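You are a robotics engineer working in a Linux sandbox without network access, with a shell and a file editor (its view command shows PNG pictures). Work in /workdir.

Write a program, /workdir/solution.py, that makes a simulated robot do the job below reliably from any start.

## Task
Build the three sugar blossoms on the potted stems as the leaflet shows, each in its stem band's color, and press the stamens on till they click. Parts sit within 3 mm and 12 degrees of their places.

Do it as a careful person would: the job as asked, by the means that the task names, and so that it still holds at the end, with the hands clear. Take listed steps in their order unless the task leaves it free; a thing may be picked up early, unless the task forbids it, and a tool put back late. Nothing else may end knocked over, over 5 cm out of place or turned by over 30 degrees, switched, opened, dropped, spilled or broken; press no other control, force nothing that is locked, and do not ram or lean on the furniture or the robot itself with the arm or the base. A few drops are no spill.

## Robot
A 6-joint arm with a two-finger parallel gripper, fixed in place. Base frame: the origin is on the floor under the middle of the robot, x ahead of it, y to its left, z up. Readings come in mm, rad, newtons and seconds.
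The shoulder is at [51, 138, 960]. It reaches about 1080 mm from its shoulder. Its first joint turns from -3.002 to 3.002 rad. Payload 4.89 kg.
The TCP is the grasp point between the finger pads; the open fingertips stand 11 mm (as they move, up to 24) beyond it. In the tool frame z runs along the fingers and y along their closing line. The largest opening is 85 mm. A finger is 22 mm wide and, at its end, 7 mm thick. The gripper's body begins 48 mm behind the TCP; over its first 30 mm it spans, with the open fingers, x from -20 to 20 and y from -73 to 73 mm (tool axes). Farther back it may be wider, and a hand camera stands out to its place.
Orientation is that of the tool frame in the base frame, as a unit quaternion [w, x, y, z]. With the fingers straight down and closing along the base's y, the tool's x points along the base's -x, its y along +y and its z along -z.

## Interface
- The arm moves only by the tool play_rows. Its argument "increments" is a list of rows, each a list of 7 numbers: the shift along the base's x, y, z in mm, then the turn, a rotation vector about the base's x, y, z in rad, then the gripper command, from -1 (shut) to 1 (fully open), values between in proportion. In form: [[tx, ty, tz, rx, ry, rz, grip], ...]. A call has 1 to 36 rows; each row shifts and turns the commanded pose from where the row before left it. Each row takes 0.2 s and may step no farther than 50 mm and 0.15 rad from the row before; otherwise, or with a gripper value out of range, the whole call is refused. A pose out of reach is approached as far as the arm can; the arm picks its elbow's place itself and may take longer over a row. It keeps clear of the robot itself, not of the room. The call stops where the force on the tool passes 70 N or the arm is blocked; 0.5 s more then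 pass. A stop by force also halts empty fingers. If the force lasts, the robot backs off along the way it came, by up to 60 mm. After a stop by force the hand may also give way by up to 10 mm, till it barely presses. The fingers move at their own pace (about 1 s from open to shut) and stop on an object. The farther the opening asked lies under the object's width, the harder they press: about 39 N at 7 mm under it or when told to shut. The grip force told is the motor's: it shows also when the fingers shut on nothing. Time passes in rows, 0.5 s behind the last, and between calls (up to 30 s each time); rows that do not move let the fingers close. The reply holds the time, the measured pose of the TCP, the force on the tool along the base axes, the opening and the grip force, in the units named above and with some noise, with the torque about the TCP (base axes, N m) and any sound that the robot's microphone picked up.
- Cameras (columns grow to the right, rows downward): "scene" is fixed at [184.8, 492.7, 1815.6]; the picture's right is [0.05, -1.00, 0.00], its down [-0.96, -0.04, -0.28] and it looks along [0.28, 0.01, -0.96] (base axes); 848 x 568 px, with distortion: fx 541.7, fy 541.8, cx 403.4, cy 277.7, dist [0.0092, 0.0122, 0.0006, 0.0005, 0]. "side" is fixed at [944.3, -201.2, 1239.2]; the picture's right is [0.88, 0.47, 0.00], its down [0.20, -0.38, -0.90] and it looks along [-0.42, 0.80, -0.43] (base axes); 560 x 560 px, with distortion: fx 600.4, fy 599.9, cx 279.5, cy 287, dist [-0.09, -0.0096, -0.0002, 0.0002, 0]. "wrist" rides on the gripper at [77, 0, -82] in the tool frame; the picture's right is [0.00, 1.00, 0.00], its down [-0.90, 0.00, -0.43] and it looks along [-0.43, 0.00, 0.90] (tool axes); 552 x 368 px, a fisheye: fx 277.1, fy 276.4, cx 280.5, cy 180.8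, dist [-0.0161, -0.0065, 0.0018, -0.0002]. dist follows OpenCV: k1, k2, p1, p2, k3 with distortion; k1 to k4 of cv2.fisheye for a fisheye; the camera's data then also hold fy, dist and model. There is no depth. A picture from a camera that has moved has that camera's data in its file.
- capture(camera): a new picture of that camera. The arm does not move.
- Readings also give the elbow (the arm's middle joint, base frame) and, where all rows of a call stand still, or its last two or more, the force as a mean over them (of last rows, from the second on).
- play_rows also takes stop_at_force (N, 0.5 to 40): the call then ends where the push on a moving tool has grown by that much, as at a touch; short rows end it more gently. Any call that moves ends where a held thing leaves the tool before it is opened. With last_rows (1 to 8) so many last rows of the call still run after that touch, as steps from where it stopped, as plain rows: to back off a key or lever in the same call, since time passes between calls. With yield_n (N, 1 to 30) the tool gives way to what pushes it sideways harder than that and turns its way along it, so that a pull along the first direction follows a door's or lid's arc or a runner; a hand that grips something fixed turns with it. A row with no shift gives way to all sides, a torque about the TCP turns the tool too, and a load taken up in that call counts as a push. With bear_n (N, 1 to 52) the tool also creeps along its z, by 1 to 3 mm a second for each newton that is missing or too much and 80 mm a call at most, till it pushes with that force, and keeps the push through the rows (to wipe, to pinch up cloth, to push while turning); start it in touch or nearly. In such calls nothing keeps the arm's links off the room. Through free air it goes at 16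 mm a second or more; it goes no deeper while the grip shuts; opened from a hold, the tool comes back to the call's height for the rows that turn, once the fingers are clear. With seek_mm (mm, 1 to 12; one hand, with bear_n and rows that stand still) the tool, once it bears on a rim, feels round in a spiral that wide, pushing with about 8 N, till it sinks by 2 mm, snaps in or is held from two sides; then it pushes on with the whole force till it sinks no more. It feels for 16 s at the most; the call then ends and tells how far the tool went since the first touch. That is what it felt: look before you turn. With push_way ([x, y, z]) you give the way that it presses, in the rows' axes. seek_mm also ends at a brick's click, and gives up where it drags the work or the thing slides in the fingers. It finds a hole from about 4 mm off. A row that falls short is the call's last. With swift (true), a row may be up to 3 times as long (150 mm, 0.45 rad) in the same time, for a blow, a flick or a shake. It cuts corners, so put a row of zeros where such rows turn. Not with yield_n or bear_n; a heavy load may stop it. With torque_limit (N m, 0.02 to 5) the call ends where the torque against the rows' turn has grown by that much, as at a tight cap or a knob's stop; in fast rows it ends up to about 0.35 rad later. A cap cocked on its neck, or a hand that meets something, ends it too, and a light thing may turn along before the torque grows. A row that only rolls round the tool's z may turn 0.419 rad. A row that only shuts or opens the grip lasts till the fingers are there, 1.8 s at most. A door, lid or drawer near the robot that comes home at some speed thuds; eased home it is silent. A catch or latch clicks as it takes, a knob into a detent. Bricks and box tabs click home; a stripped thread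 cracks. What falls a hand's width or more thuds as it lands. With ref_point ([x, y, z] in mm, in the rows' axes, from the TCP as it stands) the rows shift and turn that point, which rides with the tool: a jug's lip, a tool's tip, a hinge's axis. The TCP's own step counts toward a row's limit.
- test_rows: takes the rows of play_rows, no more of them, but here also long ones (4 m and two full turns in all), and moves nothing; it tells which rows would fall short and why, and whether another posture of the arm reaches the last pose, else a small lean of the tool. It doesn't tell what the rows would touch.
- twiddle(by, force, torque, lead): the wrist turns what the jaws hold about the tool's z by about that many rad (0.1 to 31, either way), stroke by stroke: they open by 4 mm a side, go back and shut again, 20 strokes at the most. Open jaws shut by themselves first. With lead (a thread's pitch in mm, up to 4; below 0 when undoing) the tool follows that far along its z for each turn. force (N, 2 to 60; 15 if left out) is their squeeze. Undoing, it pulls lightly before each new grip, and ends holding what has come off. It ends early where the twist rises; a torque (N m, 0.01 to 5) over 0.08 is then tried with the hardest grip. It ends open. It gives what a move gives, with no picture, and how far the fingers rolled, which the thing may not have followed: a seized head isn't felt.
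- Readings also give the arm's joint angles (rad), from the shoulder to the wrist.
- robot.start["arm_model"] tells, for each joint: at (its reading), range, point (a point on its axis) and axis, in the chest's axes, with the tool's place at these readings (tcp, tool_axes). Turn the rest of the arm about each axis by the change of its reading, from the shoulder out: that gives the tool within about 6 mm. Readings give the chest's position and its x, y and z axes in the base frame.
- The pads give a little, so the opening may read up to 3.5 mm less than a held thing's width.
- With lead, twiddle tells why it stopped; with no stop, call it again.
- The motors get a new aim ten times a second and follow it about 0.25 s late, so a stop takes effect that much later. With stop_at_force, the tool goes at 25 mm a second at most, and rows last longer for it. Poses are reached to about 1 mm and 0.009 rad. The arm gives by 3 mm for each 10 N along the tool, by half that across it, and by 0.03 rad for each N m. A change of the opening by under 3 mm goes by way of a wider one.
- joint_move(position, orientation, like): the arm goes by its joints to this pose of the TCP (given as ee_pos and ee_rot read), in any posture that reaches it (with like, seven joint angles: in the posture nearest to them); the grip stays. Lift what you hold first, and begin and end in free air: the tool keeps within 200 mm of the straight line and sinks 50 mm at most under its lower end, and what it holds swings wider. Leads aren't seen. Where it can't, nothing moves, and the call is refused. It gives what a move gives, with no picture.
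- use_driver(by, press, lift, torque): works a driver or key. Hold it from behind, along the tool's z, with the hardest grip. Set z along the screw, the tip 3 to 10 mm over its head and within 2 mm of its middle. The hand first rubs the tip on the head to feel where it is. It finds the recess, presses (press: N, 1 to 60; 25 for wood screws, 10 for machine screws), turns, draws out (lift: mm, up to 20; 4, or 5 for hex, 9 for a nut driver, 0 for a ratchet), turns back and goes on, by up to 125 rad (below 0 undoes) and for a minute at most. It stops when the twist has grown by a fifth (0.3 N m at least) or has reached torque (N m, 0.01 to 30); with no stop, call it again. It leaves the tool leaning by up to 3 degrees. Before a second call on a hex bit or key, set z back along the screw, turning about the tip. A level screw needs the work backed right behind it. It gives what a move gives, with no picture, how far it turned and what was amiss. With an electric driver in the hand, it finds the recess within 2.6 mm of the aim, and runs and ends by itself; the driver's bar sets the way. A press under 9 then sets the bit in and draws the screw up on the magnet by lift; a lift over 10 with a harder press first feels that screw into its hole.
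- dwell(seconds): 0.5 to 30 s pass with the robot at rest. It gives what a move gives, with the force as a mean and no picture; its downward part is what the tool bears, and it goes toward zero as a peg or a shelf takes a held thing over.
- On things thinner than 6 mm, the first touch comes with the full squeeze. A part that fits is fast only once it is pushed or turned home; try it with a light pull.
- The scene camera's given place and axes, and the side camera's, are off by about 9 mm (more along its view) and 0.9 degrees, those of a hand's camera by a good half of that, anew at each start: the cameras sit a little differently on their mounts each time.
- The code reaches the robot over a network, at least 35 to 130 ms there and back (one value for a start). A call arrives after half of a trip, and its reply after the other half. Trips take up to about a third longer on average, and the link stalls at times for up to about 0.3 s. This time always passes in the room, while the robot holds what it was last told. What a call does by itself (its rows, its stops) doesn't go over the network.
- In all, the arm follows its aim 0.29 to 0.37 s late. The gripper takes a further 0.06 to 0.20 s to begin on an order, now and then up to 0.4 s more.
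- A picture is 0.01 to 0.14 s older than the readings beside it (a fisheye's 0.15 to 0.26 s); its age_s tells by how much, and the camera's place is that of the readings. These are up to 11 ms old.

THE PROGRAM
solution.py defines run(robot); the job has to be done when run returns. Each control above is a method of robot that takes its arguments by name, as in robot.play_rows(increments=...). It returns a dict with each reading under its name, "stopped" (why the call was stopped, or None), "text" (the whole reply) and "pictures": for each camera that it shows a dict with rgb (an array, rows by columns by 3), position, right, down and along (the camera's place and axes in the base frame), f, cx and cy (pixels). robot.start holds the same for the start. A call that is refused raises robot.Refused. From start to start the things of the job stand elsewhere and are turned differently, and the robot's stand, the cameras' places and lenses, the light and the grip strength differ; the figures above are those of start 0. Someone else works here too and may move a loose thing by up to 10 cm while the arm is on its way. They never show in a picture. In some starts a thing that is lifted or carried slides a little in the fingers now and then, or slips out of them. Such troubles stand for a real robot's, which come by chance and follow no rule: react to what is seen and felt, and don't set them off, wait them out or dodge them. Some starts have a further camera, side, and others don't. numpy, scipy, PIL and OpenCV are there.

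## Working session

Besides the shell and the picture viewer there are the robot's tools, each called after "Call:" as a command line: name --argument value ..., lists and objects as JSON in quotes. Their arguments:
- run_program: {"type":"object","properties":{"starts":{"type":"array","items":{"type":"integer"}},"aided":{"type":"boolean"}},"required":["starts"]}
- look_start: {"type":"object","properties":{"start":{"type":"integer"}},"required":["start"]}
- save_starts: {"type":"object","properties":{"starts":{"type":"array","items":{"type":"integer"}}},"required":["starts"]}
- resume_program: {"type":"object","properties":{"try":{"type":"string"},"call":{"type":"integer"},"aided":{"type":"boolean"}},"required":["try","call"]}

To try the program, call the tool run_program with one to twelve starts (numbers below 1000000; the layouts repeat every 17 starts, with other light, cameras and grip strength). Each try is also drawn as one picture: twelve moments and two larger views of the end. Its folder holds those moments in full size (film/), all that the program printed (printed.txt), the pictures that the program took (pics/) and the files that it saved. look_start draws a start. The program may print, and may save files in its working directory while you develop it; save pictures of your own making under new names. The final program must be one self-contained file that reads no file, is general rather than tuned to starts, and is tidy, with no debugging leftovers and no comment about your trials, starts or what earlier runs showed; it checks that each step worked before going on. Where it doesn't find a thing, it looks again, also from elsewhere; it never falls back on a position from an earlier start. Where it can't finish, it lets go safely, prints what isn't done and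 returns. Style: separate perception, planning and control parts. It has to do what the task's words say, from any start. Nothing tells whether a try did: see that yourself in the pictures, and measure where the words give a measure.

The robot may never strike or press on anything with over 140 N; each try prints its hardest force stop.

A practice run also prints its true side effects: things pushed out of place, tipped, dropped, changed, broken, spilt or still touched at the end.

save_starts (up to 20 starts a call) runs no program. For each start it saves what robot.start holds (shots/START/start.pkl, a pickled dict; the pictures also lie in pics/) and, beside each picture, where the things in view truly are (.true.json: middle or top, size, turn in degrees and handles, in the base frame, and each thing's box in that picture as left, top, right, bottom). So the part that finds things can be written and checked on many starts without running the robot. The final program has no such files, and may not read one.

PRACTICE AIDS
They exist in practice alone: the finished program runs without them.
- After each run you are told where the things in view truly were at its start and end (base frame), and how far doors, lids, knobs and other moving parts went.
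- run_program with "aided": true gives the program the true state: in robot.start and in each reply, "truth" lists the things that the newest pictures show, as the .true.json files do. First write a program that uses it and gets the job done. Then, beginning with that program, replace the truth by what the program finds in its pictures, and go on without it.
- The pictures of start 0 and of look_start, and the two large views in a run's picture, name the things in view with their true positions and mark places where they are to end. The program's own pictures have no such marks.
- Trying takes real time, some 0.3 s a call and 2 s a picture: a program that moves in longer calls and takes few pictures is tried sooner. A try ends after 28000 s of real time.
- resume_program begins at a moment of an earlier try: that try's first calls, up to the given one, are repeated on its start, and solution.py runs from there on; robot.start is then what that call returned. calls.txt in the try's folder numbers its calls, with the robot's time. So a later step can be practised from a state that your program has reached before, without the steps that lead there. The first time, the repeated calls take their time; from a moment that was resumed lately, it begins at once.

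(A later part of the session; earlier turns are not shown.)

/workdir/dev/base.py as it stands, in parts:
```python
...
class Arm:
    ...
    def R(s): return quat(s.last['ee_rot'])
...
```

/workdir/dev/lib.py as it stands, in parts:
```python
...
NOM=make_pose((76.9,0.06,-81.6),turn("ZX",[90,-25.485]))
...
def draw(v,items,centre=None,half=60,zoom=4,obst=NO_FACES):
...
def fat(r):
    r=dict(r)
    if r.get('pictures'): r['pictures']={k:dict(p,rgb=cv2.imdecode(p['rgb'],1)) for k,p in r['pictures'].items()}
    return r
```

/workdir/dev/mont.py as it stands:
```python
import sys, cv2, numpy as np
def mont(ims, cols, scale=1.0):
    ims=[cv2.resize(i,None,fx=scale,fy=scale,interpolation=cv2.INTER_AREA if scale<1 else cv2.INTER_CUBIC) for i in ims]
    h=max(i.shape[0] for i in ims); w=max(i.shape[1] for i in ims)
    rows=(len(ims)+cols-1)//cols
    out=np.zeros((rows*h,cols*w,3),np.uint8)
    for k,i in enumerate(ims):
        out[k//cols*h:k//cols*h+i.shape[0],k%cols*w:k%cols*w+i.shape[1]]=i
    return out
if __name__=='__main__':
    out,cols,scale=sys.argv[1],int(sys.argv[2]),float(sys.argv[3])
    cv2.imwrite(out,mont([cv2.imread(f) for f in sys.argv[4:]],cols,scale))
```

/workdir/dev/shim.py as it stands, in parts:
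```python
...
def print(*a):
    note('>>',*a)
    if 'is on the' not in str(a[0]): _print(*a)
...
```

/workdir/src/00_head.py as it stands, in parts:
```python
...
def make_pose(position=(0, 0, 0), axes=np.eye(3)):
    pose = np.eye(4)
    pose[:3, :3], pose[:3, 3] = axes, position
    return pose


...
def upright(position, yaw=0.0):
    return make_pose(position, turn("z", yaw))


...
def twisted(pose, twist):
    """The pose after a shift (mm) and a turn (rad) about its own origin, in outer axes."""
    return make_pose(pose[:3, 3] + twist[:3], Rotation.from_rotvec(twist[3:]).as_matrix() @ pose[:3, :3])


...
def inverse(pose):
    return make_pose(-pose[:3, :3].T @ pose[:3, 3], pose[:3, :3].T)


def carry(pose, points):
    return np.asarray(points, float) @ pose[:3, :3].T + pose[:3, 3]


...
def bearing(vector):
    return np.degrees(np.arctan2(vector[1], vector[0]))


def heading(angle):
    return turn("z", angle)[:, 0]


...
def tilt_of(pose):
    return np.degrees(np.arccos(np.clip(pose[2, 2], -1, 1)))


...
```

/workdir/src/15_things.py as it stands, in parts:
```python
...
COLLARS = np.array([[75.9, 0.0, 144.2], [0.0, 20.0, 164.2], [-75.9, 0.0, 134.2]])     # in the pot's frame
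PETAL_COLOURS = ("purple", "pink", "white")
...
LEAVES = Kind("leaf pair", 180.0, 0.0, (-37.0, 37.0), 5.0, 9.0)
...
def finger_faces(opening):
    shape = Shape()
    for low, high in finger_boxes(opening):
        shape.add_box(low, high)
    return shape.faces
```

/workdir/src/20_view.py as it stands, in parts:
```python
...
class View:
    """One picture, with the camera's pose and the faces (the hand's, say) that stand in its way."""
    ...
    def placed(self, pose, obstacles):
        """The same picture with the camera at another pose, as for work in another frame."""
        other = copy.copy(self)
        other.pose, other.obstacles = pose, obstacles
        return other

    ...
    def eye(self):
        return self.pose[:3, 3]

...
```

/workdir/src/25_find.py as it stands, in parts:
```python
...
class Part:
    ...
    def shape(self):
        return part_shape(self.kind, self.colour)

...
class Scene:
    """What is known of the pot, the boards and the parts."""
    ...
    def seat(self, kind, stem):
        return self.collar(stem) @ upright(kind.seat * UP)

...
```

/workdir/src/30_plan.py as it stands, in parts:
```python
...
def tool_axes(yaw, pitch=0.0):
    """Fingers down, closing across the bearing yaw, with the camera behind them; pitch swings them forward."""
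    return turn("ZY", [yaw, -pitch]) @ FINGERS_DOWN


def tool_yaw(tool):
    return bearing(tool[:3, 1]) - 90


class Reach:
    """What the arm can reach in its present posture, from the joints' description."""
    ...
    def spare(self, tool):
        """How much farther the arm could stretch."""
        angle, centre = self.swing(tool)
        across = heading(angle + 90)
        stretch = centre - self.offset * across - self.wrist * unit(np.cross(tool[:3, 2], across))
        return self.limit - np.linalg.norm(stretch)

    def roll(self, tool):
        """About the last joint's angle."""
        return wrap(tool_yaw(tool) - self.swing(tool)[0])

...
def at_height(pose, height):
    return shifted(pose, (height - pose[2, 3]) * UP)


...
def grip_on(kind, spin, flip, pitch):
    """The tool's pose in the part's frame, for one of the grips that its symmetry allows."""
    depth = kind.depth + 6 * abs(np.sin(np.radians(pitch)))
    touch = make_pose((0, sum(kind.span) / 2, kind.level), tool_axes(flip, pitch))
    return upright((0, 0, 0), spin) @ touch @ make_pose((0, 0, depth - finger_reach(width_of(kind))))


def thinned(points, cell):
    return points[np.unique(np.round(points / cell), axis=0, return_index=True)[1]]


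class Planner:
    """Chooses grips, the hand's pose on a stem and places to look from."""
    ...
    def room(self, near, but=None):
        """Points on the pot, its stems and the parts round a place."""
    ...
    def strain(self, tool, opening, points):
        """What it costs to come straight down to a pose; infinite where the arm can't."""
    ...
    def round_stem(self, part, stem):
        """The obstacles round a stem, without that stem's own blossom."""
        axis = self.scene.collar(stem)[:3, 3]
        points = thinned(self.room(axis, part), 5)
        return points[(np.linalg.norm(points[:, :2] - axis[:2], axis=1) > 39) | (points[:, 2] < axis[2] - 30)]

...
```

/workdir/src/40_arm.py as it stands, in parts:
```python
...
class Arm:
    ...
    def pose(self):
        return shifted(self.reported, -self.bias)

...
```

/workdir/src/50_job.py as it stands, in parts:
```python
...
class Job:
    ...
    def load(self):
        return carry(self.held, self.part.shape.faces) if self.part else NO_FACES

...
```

```bash
cd /workdir; sed -n 1,75p runs/011_start1/notes.txt | cut -c1-200
```

```text
0 t0 spot 0.61 [471.91 566.75 750.  ]
16 t26 mount [ -2.38  -4.73 -10.69  10.01  -4.28  -2.15]
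16 t26 discover pot 0.48 [479.91 550.75 750.  ] 33.00
16 t26 confirm pot edge 0.23 2112.25 colour 0.55 1.00 [481.13 551.3  748.77] 33.65
16 t26 discover board of greens 0.55 [665.41 270.75 750.  ] -55.00
16 t26 confirm board of greens edge 0.34 475.15 colour 0.63 1.00 [667.17 270.53 749.55] -54.93
16 t26 discover board of petals 0.88 [248.91 673.75 750.  ] -47.00
16 t26 confirm board of petals edge 0.44 513.85 colour 0.86 1.00 [250.8  672.43 748.22] -47.35
16 t26 bands ('purple', 'pink', 'white') ['purple', 'white', 'pink', 'pink', 'purple', 'white']
16 t26 grip cost 1.60
18 t33 confirm board of greens edge 0.36 391.00 colour 0.67 1.00 [667.25 269.42 749.53] -54.96
18 t33 pick green leaf pair yaw -54.96 pitch 0.00
22 t38 part green leaf pair edge 0.50 245.44 colour 0.77 1.00 moved [ 0.34  0.11 -0.31] -0.00 [0.5  0.19 0.19 0.19 0.18 0.18 0.18 0.19 0.19]
27 t44 gripped 73.80 27.50 [-0.04  0.07  0.2 ] [ 0.34 -0.3   0.48]
33 t54 confirm pot edge 0.29 455.80 colour 0.69 0.43 [481.8  551.36 748.76] 33.59
33 t54 held green leaf pair edge 0.26 293.57 colour 0.35 1.00 [0.2  0.15 0.01 0.18 2.21 0.08]
33 t54 spindle 0 edge 0.47 141.65 moved [ 0.15  0.1  -0.19] [0.08 0.08 0.18]
37 t60 probe [ 0.39  0.47 -2.86] [-0.1   0.08 -0.18]
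38 t61 probe [ 0.39  0.47 -2.86] [ 0.11  0.35 -0.13]
39 t63 probe [ 0.99  0.27 -4.86] [-1.27 -0.43  1.06]
40 t64 probe [ 0.69 -0.03 -5.96] [-1.57 -0.32  0.31]
41 t68 lowered 0.80 [ 0.49 -0.03  1.44] [-0.15 -0.19  1.96] None
42 t68 confirm pot edge 0.27 344.69 colour 0.63 0.71 [481.22 552.46 748.81] 32.48
47 t74 confirm pot edge 0.24 356.31 colour 0.78 0.65 [479.8  554.48 748.83] 30.30
47 t74 part green leaf pair edge 0.49 105.21 colour 0.85 0.95 moved [1.29 0.18 0.07] 2.95 [0.49 0.49 0.16 0.13 0.12 0.13 0.11 0.13 0.48]
47 t74 >> The green leaf pair is on the purple stem.
47 t74 grip cost 1.41
49 t78 confirm board of greens edge 0.37 347.28 colour 0.68 1.00 [666.99 269.2  749.5 ] -54.94
49 t78 pick green leaf pair yaw -54.94 pitch 0.00
53 t82 part green leaf pair edge 0.40 248.90 colour 0.70 1.00 moved [ 0.23  0.24 -0.48] 0.14 [0.4  0.16 0.17 0.16 0.16 0.16 0.15 0.17 0.17]
58 t89 gripped 73.50 27.70 [-0.06  0.01  0.23] [-0.67  0.58  0.86]
64 t98 confirm pot edge 0.24 893.02 colour 0.58 0.93 [481.77 552.22 748.91] 32.51
64 t98 held green leaf pair edge 0.31 293.19 colour 0.45 1.00 [0.01 0.14 0.03 0.48 2.51 0.34]
64 t98 spindle 1 edge 0.43 160.50 moved [-0.11 -0.02 -0.03] [0.08 0.07 0.16]
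69 t105 probe [-0.09 -0.17 -2.45] [-0.15  0.05  0.08]
70 t106 probe [-0.09  0.03 -3.65] [ 0.3  -0.17 -0.01]
71 t108 probe [ 0.01  0.03 -4.55] [0.25 0.04 0.09]
72 t109 probe [-0.09  0.13 -6.55] [ 0.12  0.   -0.09]
73 t113 lowered 0.80 [-0.29  0.13  1.15] [-0.01 -0.07  0.69] None
74 t113 confirm pot edge 0.25 474.52 colour 0.55 0.77 [481.16 552.37 748.96] 32.52
79 t119 confirm pot edge 0.30 476.45 colour 0.71 0.84 [481.88 552.1  749.01] 32.44
79 t119 part green leaf pair edge 0.43 114.80 colour 0.80 0.95 moved [-0.02 -0.24  0.28] 0.24 [0.43 0.14 0.15 0.14 0.15 0.14 0.14 0.13 0.38]
79 t119 >> The green leaf pair is on the pink stem.
79 t119 grip cost 1.18
81 t123 confirm board of greens edge 0.37 182.15 colour 0.64 0.70 [667.03 268.89 749.49] -54.96
81 t123 pick green leaf pair yaw -54.96 pitch 0.00
85 t127 part green leaf pair edge 0.39 246.80 colour 0.67 1.00 moved [-0.08  0.35 -0.53] 0.10 [0.39 0.19 0.14 0.14 0.14 0.14 0.14 0.14 0.14]
91 t135 gripped 73.70 26.70 [ 0.17 -0.04  0.54] [-0.8  -0.13 -0.19]
97 t144 confirm pot edge 0.23 948.12 colour 0.53 0.93 [481.55 552.16 749.12] 32.57
97 t144 held green leaf pair edge 0.31 293.44 colour 0.47 1.00 [0.01 0.12 0.07 0.9  2.49 0.07]
97 t144 spindle 2 edge 0.43 135.46 moved [-0.38 -0.32  0.08] [0.09 0.08 0.19]
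103 t152 probe [ 0.23  0.01 -2.3 ] [-0.06  0.   -0.32]
104 t153 probe [ 0.53  0.11 -3.4 ] [-0.12 -0.11 -0.26]
105 t155 probe [-0.57 -0.49 -4.1 ] [ 0.05  0.13 -0.1 ]
106 t156 probe [-0.47 -0.19 -7.3 ] [0.74 1.25 0.27]
107 t160 lowered 0.80 [-0.07 -0.69  0.7 ] [1.03 1.25 0.56] None
108 t160 confirm pot edge 0.12 255.34 colour 0.11 0.29 [482.79 548.58 749.13] 30.04
113 t166 confirm pot edge 0.25 562.78 colour 0.63 0.93 [480.64 552.36 749.16] 33.89
113 t166 part green leaf pair edge 0.41 102.35 colour 0.85 0.95 moved [-0.26 -0.29  0.32] -1.39 [0.41 0.15 0.15 0.13 0.13 0.14 0.13 0.13 0.31]
113 t166 >> The green leaf pair is on the white stem.
113 t166 grip cost 0.69
115 t169 confirm board of greens edge 0.34 202.12 colour 0.74 0.91 [667.44 269.61 749.49] -55.08
115 t169 pick green calyx yaw 88.92 pitch 0.00
119 t174 part green calyx edge 0.41 207.53 colour 0.80 1.00 moved [-0.12  0.35 -0.9 ] 0.09 [0.41 0.41 0.41 0.15 0.41 0.41]
126 t182 gripped 26.00 27.40 [0.04 0.02 0.03] [-0.32  0.03 -0.23]
132 t191 confirm pot edge 0.28 741.71 colour 0.74 0.51 [481.04 552.38 749.24] 34.08
132 t191 held green calyx edge 0.16 250.77 colour 0.20 1.00 [ 0.06  0.2   0.02 -0.14  1.42 -0.81]
132 t191 spindle 0 edge 0.39 113.88 moved [ 0.21  0.26 -0.3 ] [0.09 0.09 0.21]
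138 t198 probe [ 0.36  0.39 -1.47] [-0.2  -0.18  0.07]
139 t200 probe [ 0.36  0.49 -3.27] [-0.03  0.07 -0.07]
140 t201 probe [ 0.46  0.49 -5.37] [ 0.25  0.02 -0.1 ]
141 t203 probe [ 0.36  0.29 -6.37] [-0.62  0.15  0.13]
142 t206 lowered 0.80 [0.26 0.19 2.23] [ 0.11  0.24 -0.15] None
143 t206 confirm pot edge 0.24 519.72 colour 0.64 0.57 [480.41 552.45 749.32] 33.82
148 t212 confirm pot edge 0.24 495.01 colour 0.77 0.54 [481.05 552.24 749.37] 34.02
```

```bash
cd /workdir; cat > dev/events.py <<'E'
import pickle,sys,numpy as np
def wrap(a,p=360): return (a+p/2)%p-p/2
for run in sys.argv[1:]:
    L=pickle.load(open(f'runs/{run}/log.pkl','rb')); print('==',run,len(L))
    last={}
    for i,(n,k,r) in enumerate(L):
        T=r.get('truth')
        if not T: continue
        if n!='capture' and i: continue
        ee=np.array(L[i][2].get('ee_pos') or next(x[2]['ee_pos'] for x in L[i::-1] if x[2].get('ee_pos')))
        for t in T:
            c=np.array(t['centre'])
            if np.linalg.norm(c-ee)<32: continue
            cands=[(np.linalg.norm(c-v[0]),key) for key,v in last.items() if key[0]==t['name']]
            d,key=min(cands,default=(1e9,None))
            if d>12: key=(t['name'],i,tuple(c)); 
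            else:
                dy=wrap(t['yaw']-last[key][1])
                if d>2.5 or abs(dy)>2.5 or t['tilt']!=last[key][2]: print('  call',last[key][3],'->',i,t['name'],c,'moved %.0f turned %.0f tilt'%(d,dy),t['tilt'])
            if d>12 and i>16 and (t['name']=='potted stems' or c[2]<880 or t['tilt']): print('  call',i,'NEW',t['name'],c,t['yaw'],t['tilt'])
            last[key]=(c,t['yaw'],t['tilt'],i)
E
python dev/events.py 011_start{1,2,3,4,6,7,8}
```

```text
== 011_start1 545
  call 97 -> 108 leaf pair [544. 594. 898.] moved 3 turned 2 tilt 0
  call 250 -> 252 leaf pair [470. 569. 918.] moved 1 turned -68 tilt 0
  call 250 -> 252 calyx [470. 570. 927.] moved 0 turned -49 tilt 0
== 011_start2 294
  call 130 -> 139 leaf pair [487. 741. 898.] moved 0 turned 0 tilt 1
  call 139 -> 144 leaf pair [487. 741. 898.] moved 0 turned 0 tilt 0
  call 239 -> 241 potted stems [530. 684. 851.] moved 5 turned -9 tilt 0
  call 241 NEW leaf pair [494. 751. 900.] 137.0 23
  call 239 -> 241 calyx [492. 751. 910.] moved 12 turned 25 tilt 4
  call 239 -> 241 leaf pair [516. 675. 918.] moved 7 turned -8 tilt 0
  call 239 -> 241 calyx [517. 677. 927.] moved 7 turned -9 tilt 0
  call 241 NEW large petal ring [494. 751. 922.] -40.0 4
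  call 241 -> 243 leaf pair [493. 750. 898.] moved 2 turned -22 tilt 0
  call 241 -> 243 calyx [492. 751. 907.] moved 3 turned -13 tilt 0
  call 241 -> 243 leaf pair [516. 675. 918.] moved 0 turned -14 tilt 0
  call 241 -> 243 calyx [517. 676. 927.] moved 1 turned -43 tilt 0
  call 241 -> 243 leaf pair [573. 621. 888.] moved 1 turned -6 tilt 0
  call 241 -> 243 calyx [573. 622. 897.] moved 0 turned -9 tilt 0
  call 241 -> 243 large petal ring [494. 750. 919.] moved 3 turned -45 tilt 0
  call 291 NEW large petal ring [470. 657. 758.] -175.0 22
== 011_start3 565
  call 145 -> 154 leaf pair [590. 597. 899.] moved 2 turned -1 tilt 1
  call 154 -> 159 leaf pair [591. 597. 898.] moved 1 turned 0 tilt 0
  call 307 -> 316 calyx [588. 602. 907.] moved 3 turned 2 tilt 0
  call 307 -> 316 large petal ring [589. 602. 919.] moved 4 turned 2 tilt 0
== 011_start4 511
== 011_start6 96
== 011_start7 529
  call 199 -> 212 leaf pair [460. 635. 888.] moved 0 turned 0 tilt 1
  call 212 -> 217 leaf pair [460. 635. 888.] moved 0 turned 0 tilt 0
  call 267 -> 275 leaf pair [498. 704. 918.] moved 0 turned 0 tilt 1
  call 267 -> 275 calyx [497. 705. 927.] moved 0 turned 0 tilt 1
  call 275 -> 280 leaf pair [498. 704. 918.] moved 0 turned 0 tilt 0
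  call 275 -> 280 calyx [497. 705. 927.] moved 0 turned 0 tilt 0
  call 517 -> 528 small petal ring [462. 633. 915.] moved 0 turned 0 tilt 1
== 011_start8 505
  call 361 NEW small petal ring [529. 567. 946.] -92.0 6
  call 377 -> 386 small petal ring [529. 568. 945.] moved 1 turned 0 tilt 0
```

```bash
cd /workdir; python - <<'E'
exec(open('dev/lib.py').read())
for run,a,b in (('011_start1',246,254),('011_start2',236,244)):
    L=pickle.load(open(f'runs/{run}/log.pkl','rb'))
    for i in range(a,b):
        n,k,r=L[i]
        if n=='capture': print(i,'capture'); continue
        w,x,y,z=r['ee_rot']; R=Rotation.from_quat([x,y,z,w]).as_matrix()
        T=make_pose(r['ee_pos'],R)
        print(i,len(k['increments']),r['ee_pos'],'yaw %.0f'%tool_yaw(T),'z',R[:,2],r['joint angles'],r['elbow'],r['wrist_force'])
E
grep -E "^2(4[4-9]|5[0-6]) " runs/011_start1/notes.txt
```

```text
246 2 [542.2, 594.9, 1009.3] yaw 33 z [ 0.02 -0.01 -1.  ] [0.719, 0.668, 0.0, 1.012, 1.686, 1.588, 0.147] [253.7, 178.9, 1292.3] [-0.4, 0.5, -1.1]
247 4 [526.3, 649.7, 1008.9] yaw 33 z [ 0.07  0.05 -1.  ] [0.785, 0.716, 0.0, 0.955, 1.756, 1.59, 0.204] [251.3, 201.5, 1280.9] [-0.3, 0.3, 0.1]
248 capture
249 7 [347.4, 638.3, 1008.6] yaw 60 z [ 0. -0. -1.] [0.956, 0.501, 0.0, 1.281, 1.782, 1.574, -0.098] [173.0, 172.0, 1334.3] [-1.1, 1.0, 0.6]
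250 capture
251 7 [400.3, 619.3, 851.2] yaw 60 z [ 0. -0. -1.] [0.88, 0.656, 0.0, 1.461, 2.117, 1.574, -0.175] [220.1, 202.0, 1297.1] [0.0, -0.3, 0.0]
252 capture
253 6 [303.4, 672.7, 852.7] yaw 60 z [ 0. -0. -1.] [1.037, 0.672, 0.0, 1.429, 2.1, 1.574, -0.017] [187.0, 230.6, 1296.4] [-0.9, 0.1, 0.7]
236 4 [447.2, 775.9, 1008.3] yaw 58 z [ 0.05  0.07 -1.  ] [0.953, 0.953, 0.0, 0.529, 1.566, 1.571, -0.061] [253.9, 286.7, 1207.2] [0.1, -0.1, -0.8]
237 capture
238 5 [359.3, 749.7, 1007.7] yaw 66 z [ 0.  0. -1.] [1.025, 0.798, 0.0, 0.791, 1.587, 1.571, -0.134] [210.7, 264.8, 1254.9] [-0.3, 0.3, 0.3]
239 capture
240 7 [413.6, 739.5, 858.6] yaw 66 z [ 0.03 -0.   -1.  ] [0.969, 0.906, 0.0, 0.986, 1.908, 1.599, -0.188] [243.3, 279.4, 1221.6] [-6.0, -2.4, 14.6]
241 capture
242 6 [311.8, 782.0, 852.3] yaw 66 z [-0. -0. -1.] [1.096, 0.922, 0.0, 0.969, 1.888, 1.571, -0.063] [208.2, 301.9, 1219.3] [0.4, 0.7, 0.2]
243 capture
248 t346 confirm pot edge 0.28 497.15 colour 0.67 0.50 [481.12 552.79 749.46] 33.47
248 t346 part purple large ring edge 0.52 126.35 colour 0.88 1.00 moved [-0.18  0.04  0.61] -0.27 [0.52 0.52 0.23 0.24 0.24 0.52]
248 t346 >> The purple large ring is on the purple stem.
248 t346 grip cost 0.05
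250 t348 confirm board of petals edge 0.48 338.46 colour 0.90 1.00 [251.01 672.43 748.2 ] -47.38
250 t348 pick pink large ring yaw 60.62 pitch 0.00
254 t352 part pink large ring edge 0.49 276.19 colour 0.81 1.00 moved [-0.22  0.63  0.2 ] 0.18 [0.49 0.49 0.2  0.2  0.2  0.49]
```

View /workdir/runs/011_start2/film.png

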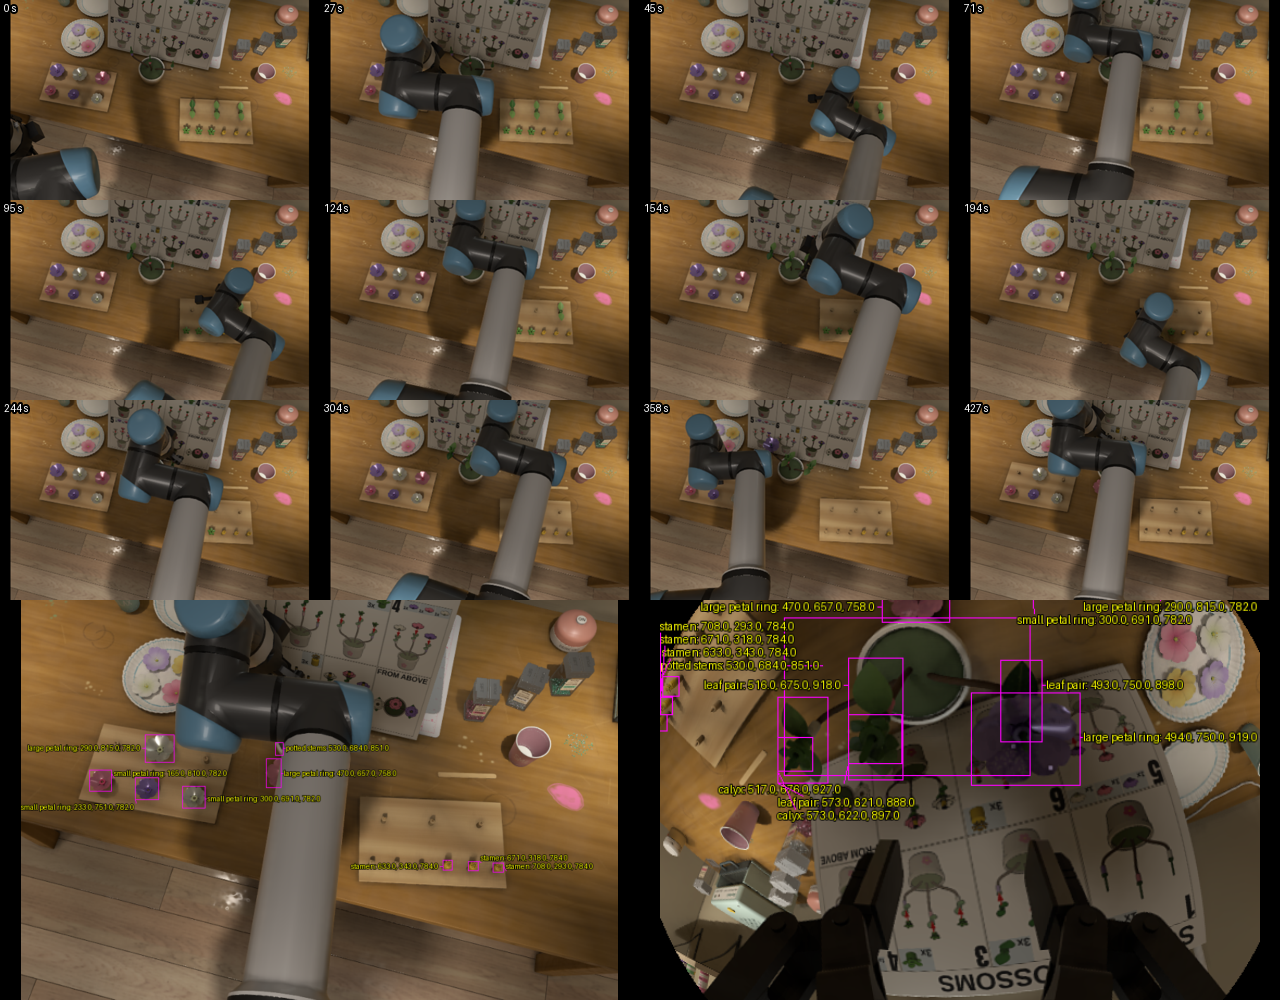

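```bash
cd /workdir; cat dev/kin.py | head -60; python - <<'E'
exec(open('dev/lib.py').read())
s=pickle.load(open('shots/5/start.pkl','rb'))
for k,v in s['arm_model'].items(): print(k,v)
R=Reach(s); print(R.__dict__)
for z in (770,880,940,1008):
  print(z,[next(r for r in range(1100,500,-2) if R.spare(make_pose(np.r_[R.shoulder[:2]+r*heading(45),z],tool_axes(45,p)))>0) for p in (0,10,20,30,45)])
for i in range(17):
    s=pickle.load(open(f'shots/{i}/start.pkl','rb')); R=Reach(s)
    t=json.load(open(glob.glob(f'shots/{i}/pics/*scene.true.json')[0])); t=t if isinstance(t,list) else t['things']
    pot=t[0]; P=upright((*pot['centre'][:2],750),pot['yaw'])@upright((0,-3.5,0))
    print(i,R.shoulder,'stems',[int(np.linalg.norm((carry(P,c)-R.shoulder)[:2])) for c in COLLARS],'yaw rel',int(wrap(pot['yaw']-bearing(P[:3,3]-R.shoulder),180)),'max part',int(max(np.linalg.norm((np.array(x['centre'])-R.shoulder)[:2]) for x in t[1:])), s['joint angles'])
E
```

```text
import numpy as np
from scipy.spatial.transform import Rotation as Rot
SH=np.array([60.,0,960]); L1,L2,OFF,D5,D6=425.,392.2,134.,100.,242.
def ik(p,R):
    W=np.array(p)-D6*R[:,2]-SH
    t1=np.arctan2(W[1],W[0])-np.arcsin(OFF/np.hypot(W[0],W[1]))
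    e=np.array([np.cos(t1),np.sin(t1),0]); a=np.array([-e[1],e[0],0])
    u=np.cross(R[:,2],a); u/=np.linalg.norm(u)
    V=W-D5*u; r,h=V@e,V[2]; d=np.hypot(r,h)
    q4=np.arccos(np.clip((d*d-L1*L1-L2*L2)/(2*L1*L2),-1,1))
    q2=np.arctan2(r,h)-np.arctan2(L2*np.sin(q4),L1+L2*np.cos(q4))
    q5=q2+q4+np.arctan2(u[2],u@e)
    q6=np.arccos(R[:,2]@a)
    q7=np.arctan2(R[:,1]@u,-R[:,0]@u)
    return np.array([t1,q2,q4,q5,q6,q7]),d
at [0.71977, -0.09669, 0.0, 1.74306, 1.64654, 1.5708, 0.71977]
range [[-2.96706, 2.96706], [-1.65806, 1.95477], [0.0, 0.0], [0.03491, 2.86234], [-1.15192, 4.76475], [-2.96706, 2.96706], [-3.05433, 3.05433]]
point [[60.0, 0.0, 0.0], [-31.0, 103.8, 0.0], [-31.0, 103.8, 0.0], [24.5, -21.8, 423.0], [318.5, 235.9, 393.4], [234.8, 331.4, 393.4], [310.0, 397.3, 293.4]]
axis [[0.0, 0.0, 1.0], [-0.6592, 0.752, 0.0], [0.0, 0.0, 0.0], [-0.6592, 0.752, 0.0], [0.6592, -0.752, 0.0], [-0.752, -0.6592, 0.0], [0.0, 0.0, -1.0]]
slides [False, False, False, False, False, False, False]
tcp [310.0, 397.3, 151.3]
tool_axes [[-1.0, 0.0, 0.0], [0.0, 1.0, 0.0], [0.0, 0.0, -1.0]]
{'shoulder': array([ 60. ,  -0.1, 959.9]), 'limit': np.float64(807.0818242383357), 'offset': np.float64(133.98463999999998), 'wrist': np.float64(99.9892494221254), 'hand': np.float64(242.09999999999997)}Traceback (most recent call last):
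  File "<stdin>", line 6, in <module>
  File "<stdin>", line 6, in <genexpr>
ValueError: operands could not be broadcast together with shapes (2,) (3,) 
```

```bash
cd /workdir; python - <<'E'
exec(open('dev/lib.py').read())
s=pickle.load(open('shots/5/start.pkl','rb'))
R=Reach(s)
for z in (770,880,940,1008):
  print(z,[next(r for r in range(1100,500,-2) if R.spare(make_pose(np.r_[R.shoulder[:2]+r*heading(45)[:2],z],tool_axes(45,p)))>0) for p in (0,10,20,30,45)])
for i in range(17):
    s=pickle.load(open(f'shots/{i}/start.pkl','rb')); R=Reach(s)
    t=json.load(open(glob.glob(f'shots/{i}/pics/*scene.true.json')[0])); t=t if isinstance(t,list) else t['things']
    pot=t[0]; P=upright((*pot['centre'][:2],750),pot['yaw'])@upright((0,-0,0))
    print(i,R.shoulder,'stems',[int(np.linalg.norm((carry(P,c)-R.shoulder)[:2])) for c in COLLARS],'yaw rel',int(wrap(pot['yaw']-bearing(P[:3,3]-R.shoulder),180)),'max part',int(max(np.linalg.norm((np.array(x['centre'])-R.shoulder)[:2]) for x in t[1:])), s['joint angles'])
E
```

```text
770 [914, 956, 992, 1024, 1054]
880 [900, 944, 984, 1020, 1058]
940 [886, 932, 974, 1012, 1054]
1008 [862, 910, 956, 996, 1044]
0 [ 60.1   0.  960. ] stems [678, 756, 822] yaw rel 17 max part 885 [0.063, 0.154, 0.0, 1.712, 1.864, 1.571, 0.063]
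1 [ 60.1  -0.2 959.9] stems [767, 702, 623] yaw rel -18 max part 785 [0.918, 0.222, 0.0, 1.471, 1.693, 1.571, 0.918]
2 [ 60.1   0.1 959.9] stems [851, 808, 811] yaw rel 74 max part 888 [1.211, 0.054, 0.0, 1.625, 1.681, 1.571, 1.211]
3 [ 60.1   0.  959.9] stems [801, 748, 675] yaw rel -33 max part 915 [1.299, 0.213, 0.0, 1.412, 1.625, 1.571, 1.299]
4 [ 59.8   0.1 960. ] stems [758, 742, 695] yaw rel -65 max part 857 [-0.222, -0.026, 0.0, 1.691, 1.667, 1.571, -0.222]
5 [ 60.   -0.1 959.9] stems [940, 880, 857] yaw rel 57 max part 978 [0.719, -0.096, 0.0, 1.744, 1.646, 1.571, 0.719]
6 [ 60.1   0.2 959.8] stems [772, 849, 923] yaw rel 2 max part 987 [0.466, 0.11, 0.0, 1.707, 1.819, 1.571, 0.466]
7 [ 60.2   0.1 959.9] stems [900, 829, 750] yaw rel -10 max part 970 [0.565, 0.044, 0.0, 1.632, 1.677, 1.571, 0.565]
8 [ 60.    0.1 959.9] stems [776, 733, 737] yaw rel 74 max part 791 [1.278, 0.323, 0.0, 1.457, 1.778, 1.571, 1.278]
9 [ 60.    0.1 960.1] stems [706, 770, 849] yaw rel -19 max part 830 [0.443, -0.012, 0.0, 1.817, 1.805, 1.571, 0.443]
10 [ 60.    0.  959.9] stems [706, 759, 834] yaw rel -31 max part 880 [1.086, 0.297, 0.0, 1.525, 1.822, 1.571, 1.086]
11 [ 60.   0. 960.] stems [715, 783, 828] yaw rel 42 max part 832 [-0.18, -0.016, 0.0, 1.702, 1.686, 1.571, -0.18]
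12 [ 60.    0.  959.9] stems [790, 849, 927] yaw rel -25 max part 944 [0.438, 0.162, 0.0, 1.559, 1.721, 1.571, 0.438]
13 [ 60.    0.  959.8] stems [783, 861, 927] yaw rel 18 max part 964 [1.108, 0.18, 0.0, 1.684, 1.866, 1.571, 1.108]
14 [ 60.    0.  960.1] stems [918, 853, 775] yaw rel -19 max part 945 [0.134, -0.12, 0.0, 1.908, 1.787, 1.571, 0.134]
15 [ 60.1   0.  959.9] stems [891, 837, 764] yaw rel -33 max part 922 [1.347, 0.257, 0.0, 1.497, 1.752, 1.571, 1.347]
16 [ 60.1   0.1 960.1] stems [787, 710, 651] yaw rel 26 max part 802 [0.953, 0.168, 0.0, 1.691, 1.857, 1.571, 0.953]
```

```bash
cd /workdir; cat > dev/heldlog.py <<'E'
exec(open('/workdir/dev/lib.py').read())
for run in sys.argv[1:]:
    L=pickle.load(open(f'runs/{run}/log.pkl','rb')); print('==',run,len(L)); out=[]; T=None; last=None
    for i,(n,k,r) in enumerate(L):
        if n!='capture':
            w,x,y,z=r['ee_rot']; T=make_pose(r['ee_pos'],Rotation.from_quat([x,y,z,w]).as_matrix()); gw=r['grip_width']; gf=r['gripper_force']; tt=r['time_s']
            if gf<5 and out: print(' | '.join(out)); out=[]; last=None
            continue
        if gf<5 or T[2,3]<990: continue
        t=min(r['truth'],key=lambda t:np.linalg.norm(np.array(t['centre'])-T[:3,3]),default=None)
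        if t is None: continue
        p=carry(inverse(T),t['centre'])
        s='%d %s %s yaw %.0f tilt %d/%d w%.1f'%(i,t['name'][:5],np.round(p,0),wrap(t['yaw']-tool_yaw(T),36),t['tilt'],180-tilt_of(T),gw)
        if '-v' in run or last is None or np.linalg.norm(p-last[0])>1.8 or abs(gw-last[1])>0.4: out.append(s)
        last=p,gw
E
python dev/heldlog.py 011_start2 011_start3 011_start1 | cut -c1-250; python - <<'E'
import pickle
L=pickle.load(open('/workdir/runs/011_start2/log.pkl','rb'))
print([(r['time_s'],r['grip_width'],r['gripper_force']) for n,k,r in L[246:293] if n!='capture'])
E
```

```text
== 011_start2 294
31 leaf  [-1.  0.  9.] yaw 0 tilt 20/19 w73.7
64 leaf  [-0. -0.  9.] yaw 0 tilt 20/20 w73.6
96 leaf  [-0.  0.  9.] yaw -0 tilt 20/19 w73.7
128 calyx [-4.  2. 23.] yaw -1 tilt 17/19 w25.8
158 calyx [-3.  3. 22.] yaw -1 tilt 17/19 w26.1
188 calyx [-1.  2. 22.] yaw -2 tilt 20/20 w26.3
220 large [-2. -2. 19.] yaw 2 tilt 20/19 w54.7
252 large [-1.  1. 18.] yaw 1 tilt 20/20 w54.8 | 258 large [-1.  0. 24.] yaw -0 tilt 8/7 w54.8
== 011_start3 565
32 leaf  [ 1. -0. 10.] yaw 0 tilt 20/20 w74.3
80 leaf  [ 1. -1. 11.] yaw -0 tilt 20/19 w73.9
111 leaf  [ 2. -0. 10.] yaw 0 tilt 20/19 w74.3
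143 calyx [-0.  3. 24.] yaw -1 tilt 20/20 w26.8
177 calyx [ 2.  3. 24.] yaw -1 tilt 20/19 w26.4
209 calyx [ 1.  2. 24.] yaw -2 tilt 20/20 w26.0
241 large [ 1.  1. 18.] yaw 0 tilt 10/19 w54.7
273 large [ 1.  1. 19.] yaw 1 tilt 20/19 w54.9
305 large [ 1.  1. 19.] yaw 1 tilt 20/19 w54.9
335 small [ 2. -0. 27.] yaw 2 tilt 20/20 w40.8
400 small [ 3. -1. 25.] yaw 1 tilt 20/19 w40.4
432 small [ 2. -0. 26.] yaw 1 tilt 20/19 w40.4
463 stame [ 1. -0. 24.] yaw -6 tilt 20/19 w12.4
503 stame [ 3.  0. 23.] yaw -6 tilt 20/19 w12.4
541 stame [ 2.  0. 23.] yaw -5 tilt 20/20 w12.1
== 011_start1 545
31 leaf  [1. 0. 7.] yaw 0 tilt 20/19 w73.8
62 leaf  [-1. -0.  9.] yaw -0 tilt 20/19 w73.5
95 leaf  [-0.  0.  7.] yaw 0 tilt 20/20 w73.7
130 calyx [-1. -2. 21.] yaw 1 tilt 20/20 w26.0
163 calyx [-1.  3. 21.] yaw -1 tilt 20/19 w26.0
199 calyx [-0.  2. 22.] yaw -2 tilt 20/19 w25.9
231 large [-1. -2. 16.] yaw 2 tilt 20/19 w54.3
264 large [-1.  0. 15.] yaw 1 tilt 20/19 w54.5
298 large [-1.  1. 17.] yaw 1 tilt 19/19 w54.5
333 small [ 0. -0. 23.] yaw 1 tilt 20/19 w40.2
367 small [ 1.  1. 23.] yaw 1 tilt 20/19 w40.5
401 small [ 1. -1. 23.] yaw 1 tilt 20/19 w40.6
446 stame [-0.  0. 22.] yaw -5 tilt 20/19 w12.6
484 stame [ 0. -0. 22.] yaw -6 tilt 20/20 w12.4
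522 stame [-1.  0. 22.] yaw -4 tilt 20/19 w12.5
[(361.7, 66.8, 0.0), (363.4, 66.8, 0.0), (365.2, 54.8, 12.8), (366.5, 54.8, 11.8), (368.4, 54.8, 12.3), (371.4, 54.8, 12.4), (373.4, 54.8, 12.6), (377.2, 54.8, 11.7), (379.8, 54.8, 12.6), (382.2, 54.8, 13.1), (384.2, 54.8, 13.2), (388.1, 54.8, 13.7), (390.7, 54.8, 12.7), (393.1, 54.8, 13.5), (395.1, 54.8, 13.2), (398.9, 54.8, 13.0), (401.5, 54.8, 12.9), (403.9, 54.8, 13.4), (405.9, 54.8, 12.9), (409.7, 54.8, 13.9), (412.3, 54.8, 13.7), (414.7, 54.8, 13.0), (416.8, 54.8, 13.8), (420.6, 54.8, 13.5), (422.7, 49.8, 0.0), (424.7, 49.8, 0.2), (426.7, 49.8, 0.0)]
```

```bash
cd /workdir; cat >> dev/lib.py <<'E'
import re as _re
class Run:
    def __init__(s,name):
        s.L=pickle.load(open(f'/workdir/runs/{name}/log.pkl','rb')); s.notes=open(f'/workdir/runs/{name}/notes.txt').read()
        m=_re.findall(r'mount \[(.*?)\]',s.notes); s.corr=twisted(np.eye(4),np.array(m[-1].split(),float)/[1,1,1,1e3,1e3,1e3]) if m else np.eye(4)
    def reading(s,i): return next(r for n,k,r in s.L[i::-1] if n!='capture')
    def view(s,i,cam='wrist'):
        v=View(fat(s.L[i][2])['pictures'][cam]); v.opening=s.reading(i)['grip_width']; v.tool=v.given_pose@inverse(NOM)
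        v.obstacles=carry(v.tool,finger_faces(v.opening)); v.pose=v.given_pose@s.corr; return v
    def on_tool(s,i):
        v=s.view(i); return v.placed(NOM@s.corr,finger_faces(v.opening))
    def truth(s,i): return s.L[i][2].get('truth',[])
    def captures(s): return [i for i,c in enumerate(s.L) if c[0]=='capture']
def sheet(ims,cols,path):
    h=max(i.shape[0] for i in ims); w=max(i.shape[1] for i in ims)
    ims=[cv2.copyMakeBorder(i,0,h-i.shape[0],0,w-i.shape[1],cv2.BORDER_CONSTANT) for i in ims]
    ims+=[np.zeros_like(ims[0])]*(-len(ims)%cols)
    cv2.imwrite(path,np.vstack([np.hstack(ims[k:k+cols]) for k in range(0,len(ims),cols)]))
E
python - <<'E'
exec(open('dev/lib.py').read())
ims=[]
for run,cs in (('011_start2',(128,130,188,190)),('011_start2',(252,254,258,286)),('011_start3',(241,243,463,465))):
    R=Run(run)
    for c in cs:
        v=R.on_tool(c); ims.append(draw(v,[],centre=(0,0,15.),half=75,zoom=2))
sheet(ims,4,'dev/m1.png')
E
grep -E "^2(3[0-9]|4[0-9]|5[0-9]) " runs/011_start3/notes.txt
```

```text
233 t323 part purple large ring edge 0.55 294.01 colour 0.94 1.00 moved [-0.2   0.21  0.36] -0.11 [0.55 0.55 0.25 0.29 0.28 0.55]
237 t328 gripped 54.70 16.60 [-0.02  0.02  0.17] [ 0.45 -0.6   0.3 ]
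243 t337 confirm pot edge 0.24 974.02 colour 0.81 0.50 [516.96 574.28 750.55] 19.06
243 t337 held purple large ring edge 0.36 286.61 colour 0.65 1.00 [-0.52  0.85  0.11 -0.3  -0.16  0.64]
243 t337 spindle 0 edge 0.29 83.55 moved [ 0.49 -0.05 -0.12] [0.11 0.12 0.23]
248 t344 probe [-0.05  0.52 -2.26] [ 0.18 -0.18 -0.32]
249 t345 probe [-0.15  0.32 -3.46] [ 0.    0.12 -0.12]
250 t347 probe [ 0.15  0.42 -4.16] [-0.01  0.07 -0.11]
251 t348 probe [ 0.15  0.52 -6.96] [ 0.27 -0.21 -0.07]
252 t350 lowered 0.80 [0.05 0.02 0.94] [0.21 0.45 1.33] None
253 t350 confirm pot edge 0.23 449.81 colour 0.66 0.39 [517.3  574.39 750.62] 18.29
258 t356 confirm pot edge 0.29 501.72 colour 0.72 0.46 [517.62 574.09 750.65] 18.52
258 t356 part purple large ring edge 0.51 135.39 colour 0.92 1.00 moved [-0.02 -0.07  0.24] -0.05 [0.51 0.51 0.22 0.21 0.21 0.51]
258 t356 >> The purple large ring is on the purple stem.
258 t356 grip cost 0.05
```

View /workdir/dev/m1.png

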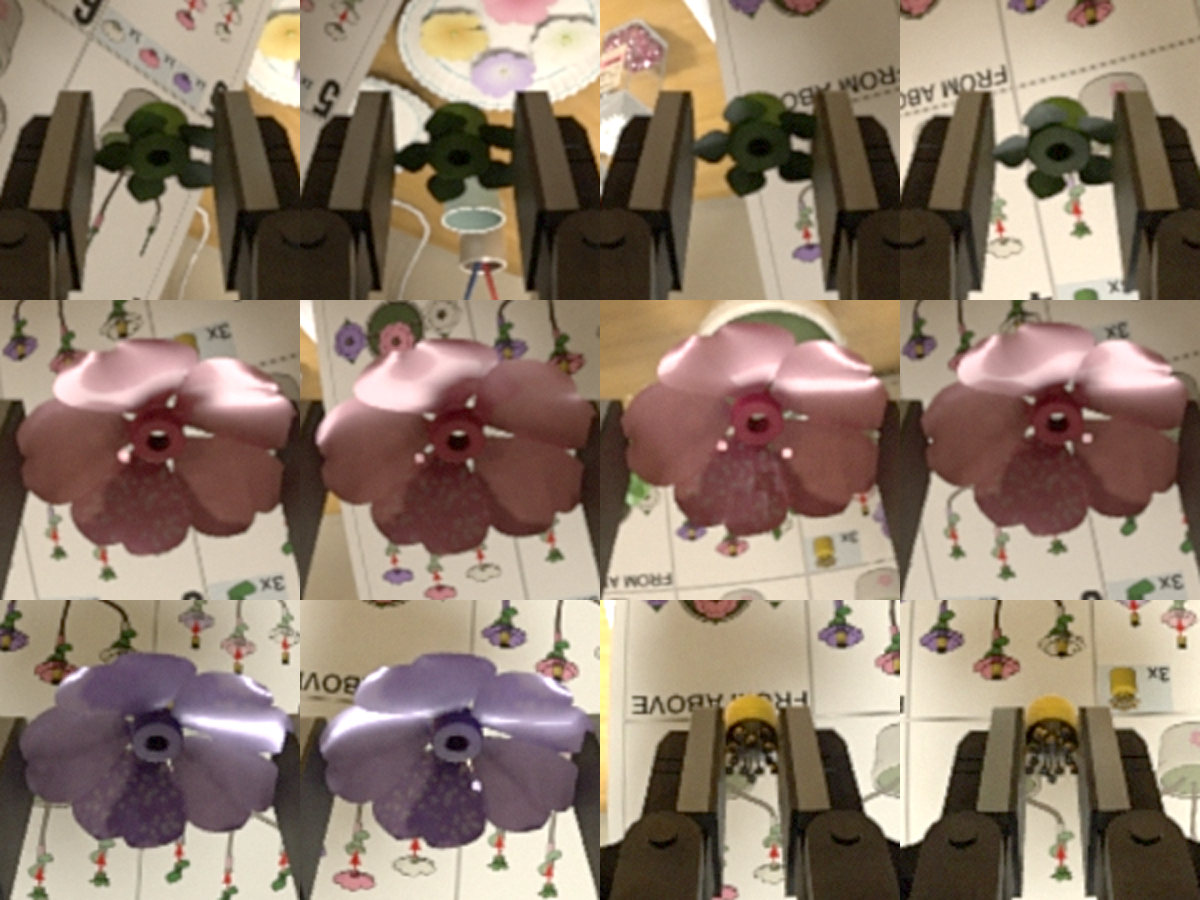

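```bash
cd /workdir; cat >> dev/lib.py <<'E'
def true_scene(i):
    s=pickle.load(open(f'/workdir/shots/{i}/start.pkl','rb')); R=Reach(s)
    t=json.load(open(glob.glob(f'/workdir/shots/{i}/pics/*scene.true.json')[0])); t=t if isinstance(t,list) else t['things']
    sc=Scene(); pot=t[0]; sc.pot.pose=upright((*pot['centre'][:2],750),pot['yaw'])@upright((0,3.5,0))@upright((0,-3.5,0))
    lv=[x for x in t if x['name']=='leaf pair']; lr=[x for x in t if x['name'].startswith('large')]
    for b,xs in zip(sc.boards,(lv,lr)):
        b.pose=upright((*np.mean([x['centre'] for x in xs],axis=0)[:2],750),xs[0]['yaw'])@upright((0,-42,0))
    sc.bands=PETAL_COLOURS
    return sc,R
E
python - <<'E'
exec(open('dev/lib.py').read())
for i,stem in ((6,2),(5,0)):
    sc,R=true_scene(i); P=Planner(sc,R); part=sc.parts[2]
    there=P.round_stem(part,stem); here=thinned(P.room(part.pose[:3,3],part),4)
    for pitch in (0,10,18,26,34):
      for flip in (0,180):
        g=grip_on(LEAVES,0,flip,pitch); o=[]
        for spin in (0,180):
            tool=sc.seat(LEAVES,stem)@upright((0,0,0),spin)@g; t2=part.pose@grip_on(LEAVES,spin,flip,pitch)
            o.append('put spare %.0f/%.0f roll %.0f strain %.1f; pick %.0f roll %.0f strain %.1f'%(R.spare(tool),R.spare(at_height(tool,1008)),R.roll(tool),P.strain(tool,80,there),R.spare(t2),R.roll(t2),P.strain(t2,85,here)))
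        if flip==0: print(i,pitch,flip,o)
E
grep -v confirm runs/011_start6/notes.txt | head -60 | cut -c1-170
```

```text
6 0 0 ['put spare -26/-57 roll -169 strain inf; pick 50 roll -74 strain 1.4', 'put spare -26/-57 roll 11 strain inf; pick 50 roll 106 strain 1.9']
6 10 0 ['put spare -72/-104 roll -170 strain inf; pick 55 roll -77 strain 1.4', 'put spare 19/-11 roll 11 strain 4.6; pick 43 roll 109 strain 1.9']
6 18 0 ['put spare -109/-140 roll -170 strain inf; pick 57 roll -79 strain 1.4', 'put spare 53/25 roll 12 strain inf; pick 37 roll 111 strain 1.9']
6 26 0 ['put spare -145/-175 roll -170 strain inf; pick 58 roll -81 strain 1.4', 'put spare 84/58 roll 12 strain inf; pick 29 roll 113 strain 1.9']
6 34 0 ['put spare -179/-208 roll -171 strain inf; pick 58 roll -83 strain 1.4', 'put spare 110/88 roll 13 strain inf; pick 20 roll 114 strain 2.0']
5 0 0 ['put spare -44/-73 roll 61 strain inf; pick 0 roll -67 strain 2.1', 'put spare -44/-73 roll -119 strain inf; pick 0 roll 113 strain 3.2']
5 10 0 ['put spare -17/-46 roll 64 strain inf; pick 11 roll -70 strain 1.5', 'put spare -72/-100 roll -121 strain inf; pick -12 roll 115 strain inf']
5 18 0 ['put spare 3/-24 roll 66 strain 3.7; pick 17 roll -72 strain 1.3', 'put spare -93/-121 roll -123 strain inf; pick -22 roll 117 strain inf']
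5 26 0 ['put spare 23/-3 roll 68 strain inf; pick 22 roll -74 strain 1.2', 'put spare -115/-142 roll -124 strain inf; pick -34 roll 119 strain inf']
5 34 0 ['put spare 40/17 roll 69 strain inf; pick 26 roll -76 strain 1.2', 'put spare -136/-162 roll -125 strain inf; pick -47 roll 120 strain inf']
0 t0 spot 0.55 [536.07 704.74 750.  ]
16 t28 mount [-2.04  2.88 -4.85 -1.04  5.43 -4.54]
16 t28 discover pot 0.57 [525.07 707.24 750.  ] -122.00
16 t28 discover board of greens 0.69 [676.07 534.24 750.  ] -48.00
16 t28 discover board of petals 0.70 [326.57 863.74 750.  ] -50.00
16 t28 bands ('purple', 'pink', 'white') ['purple', 'white', 'pink', 'pink', 'purple', 'white']
16 t28 grip cost 1.49
18 t35 pick green leaf pair yaw -227.68 pitch 0.00
22 t40 part green leaf pair edge 0.53 262.98 colour 0.76 1.00 moved [-0.34 -0.27  0.73] 0.06 [0.53 0.29 0.18 0.17 0.17 0.17 0.17 0.18 0.18]
26 t46 gripped 74.10 11.90 [-0.01  0.04  0.16] [0.01 0.09 1.14]
32 t55 held green leaf pair edge 0.39 294.28 colour 0.85 1.00 [1.54 0.51 0.27 0.56 2.88 0.41]
32 t55 spindle 0 edge 0.49 145.50 moved [-0.02 -0.06  0.01] [0.06 0.08 0.17]
36 t61 probe [-0.1  -0.13 -1.96] [-0.39 -1.07  0.8 ]
37 t63 probe [-0.9  -0.13 -2.96] [-0.68 -2.72  2.69]
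38 t64 >> Trying again: the green leaf pair met the spindle's tip.
43 t69 held green leaf pair edge 0.38 294.28 colour 0.81 1.00 [-0.14  0.01  0.19 -0.04  0.15  0.02]
43 t69 spindle 0 edge 0.48 144.84 moved [-0.02 -0.08  0.13] [0.06 0.08 0.17]
50 t78 probe [-0.25 -0.4  -2.  ] [ 0.1  -0.07  0.03]
51 t80 probe [-0.35 -0.4  -2.8 ] [-0.08  0.06  0.18]
52 t81 probe [-0.35 -0.6  -4.8 ] [-0.82 -0.7   0.07]
53 t83 probe [-0.55 -0.6  -5.9 ] [-0.03 -0.4   0.14]
54 t86 lowered 0.80 [-0.75 -0.1   2.5 ] [ 0.16 -2.16  3.59] None
60 t94 part green leaf pair edge 0.51 108.05 colour 0.86 0.95 moved [-0.05  0.11  0.17] 0.77 [0.51 0.5  0.13 0.1  0.12 0.12 0.1  0.11 0.3 ]
60 t94 >> The green leaf pair is on the purple stem.
60 t94 grip cost 1.60
62 t98 pick green leaf pair yaw -47.67 pitch 0.00
66 t103 part green leaf pair edge 0.52 258.60 colour 0.82 1.00 moved [0.03 0.23 0.67] 0.20 [0.52 0.24 0.19 0.17 0.17 0.17 0.17 0.18 0.18]
73 t112 gripped 73.40 12.20 [-0.08  0.16 -0.01] [-0.   -0.33 -0.12]
79 t122 held green leaf pair edge 0.40 290.12 colour 0.75 1.00 [-0.13  0.6  -0.07 -0.37  1.14  0.15]
79 t122 spindle 1 edge 0.63 166.26 moved [-0.03 -0.11  0.02] [0.05 0.06 0.13]
85 t130 probe [-0.21 -0.21 -1.1 ] [-0.02 -0.09 -0.24]
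86 t131 probe [-0.11 -0.21 -4.3 ] [-0.15 -0.06 -0.04]
87 t133 probe [-0.11 -0.31 -5.2 ] [ 0.12 -0.07  0.05]
88 t134 probe [-0.11 -0.51 -6.2 ] [ 0.17 -0.08  0.04]
89 t138 lowered 0.80 [-0.21 -0.21  1.2 ] [-0.14  0.35  1.7 ] None
95 t145 part green leaf pair edge 0.47 120.19 colour 0.87 0.95 moved [-0.07 -0.28  0.34] -0.03 [0.47 0.19 0.19 0.16 0.16 0.16 0.16 0.15 0.46]
95 t145 >> The green leaf pair is on the pink stem.
95 t145 grip cost inf
95 t145 >> Trying again: no grip suits the green leaf pair.
95 t145 grip cost inf
95 t145 >> Trying again: no grip suits the green leaf pair.
95 t145 grip cost inf
95 t145 >> Trying again: no grip suits the green leaf pair.
95 t145 grip cost inf
95 t145 >> Trying again: no grip suits the green leaf pair.
95 t145 grip cost inf
95 t145 >> Trying again: no grip suits the green leaf pair.
95 t145 grip cost inf
95 t145 >> Trying again: no grip suits the green leaf pair.
95 t145 >> Not finished: the green leaf pair could not be put on.
```

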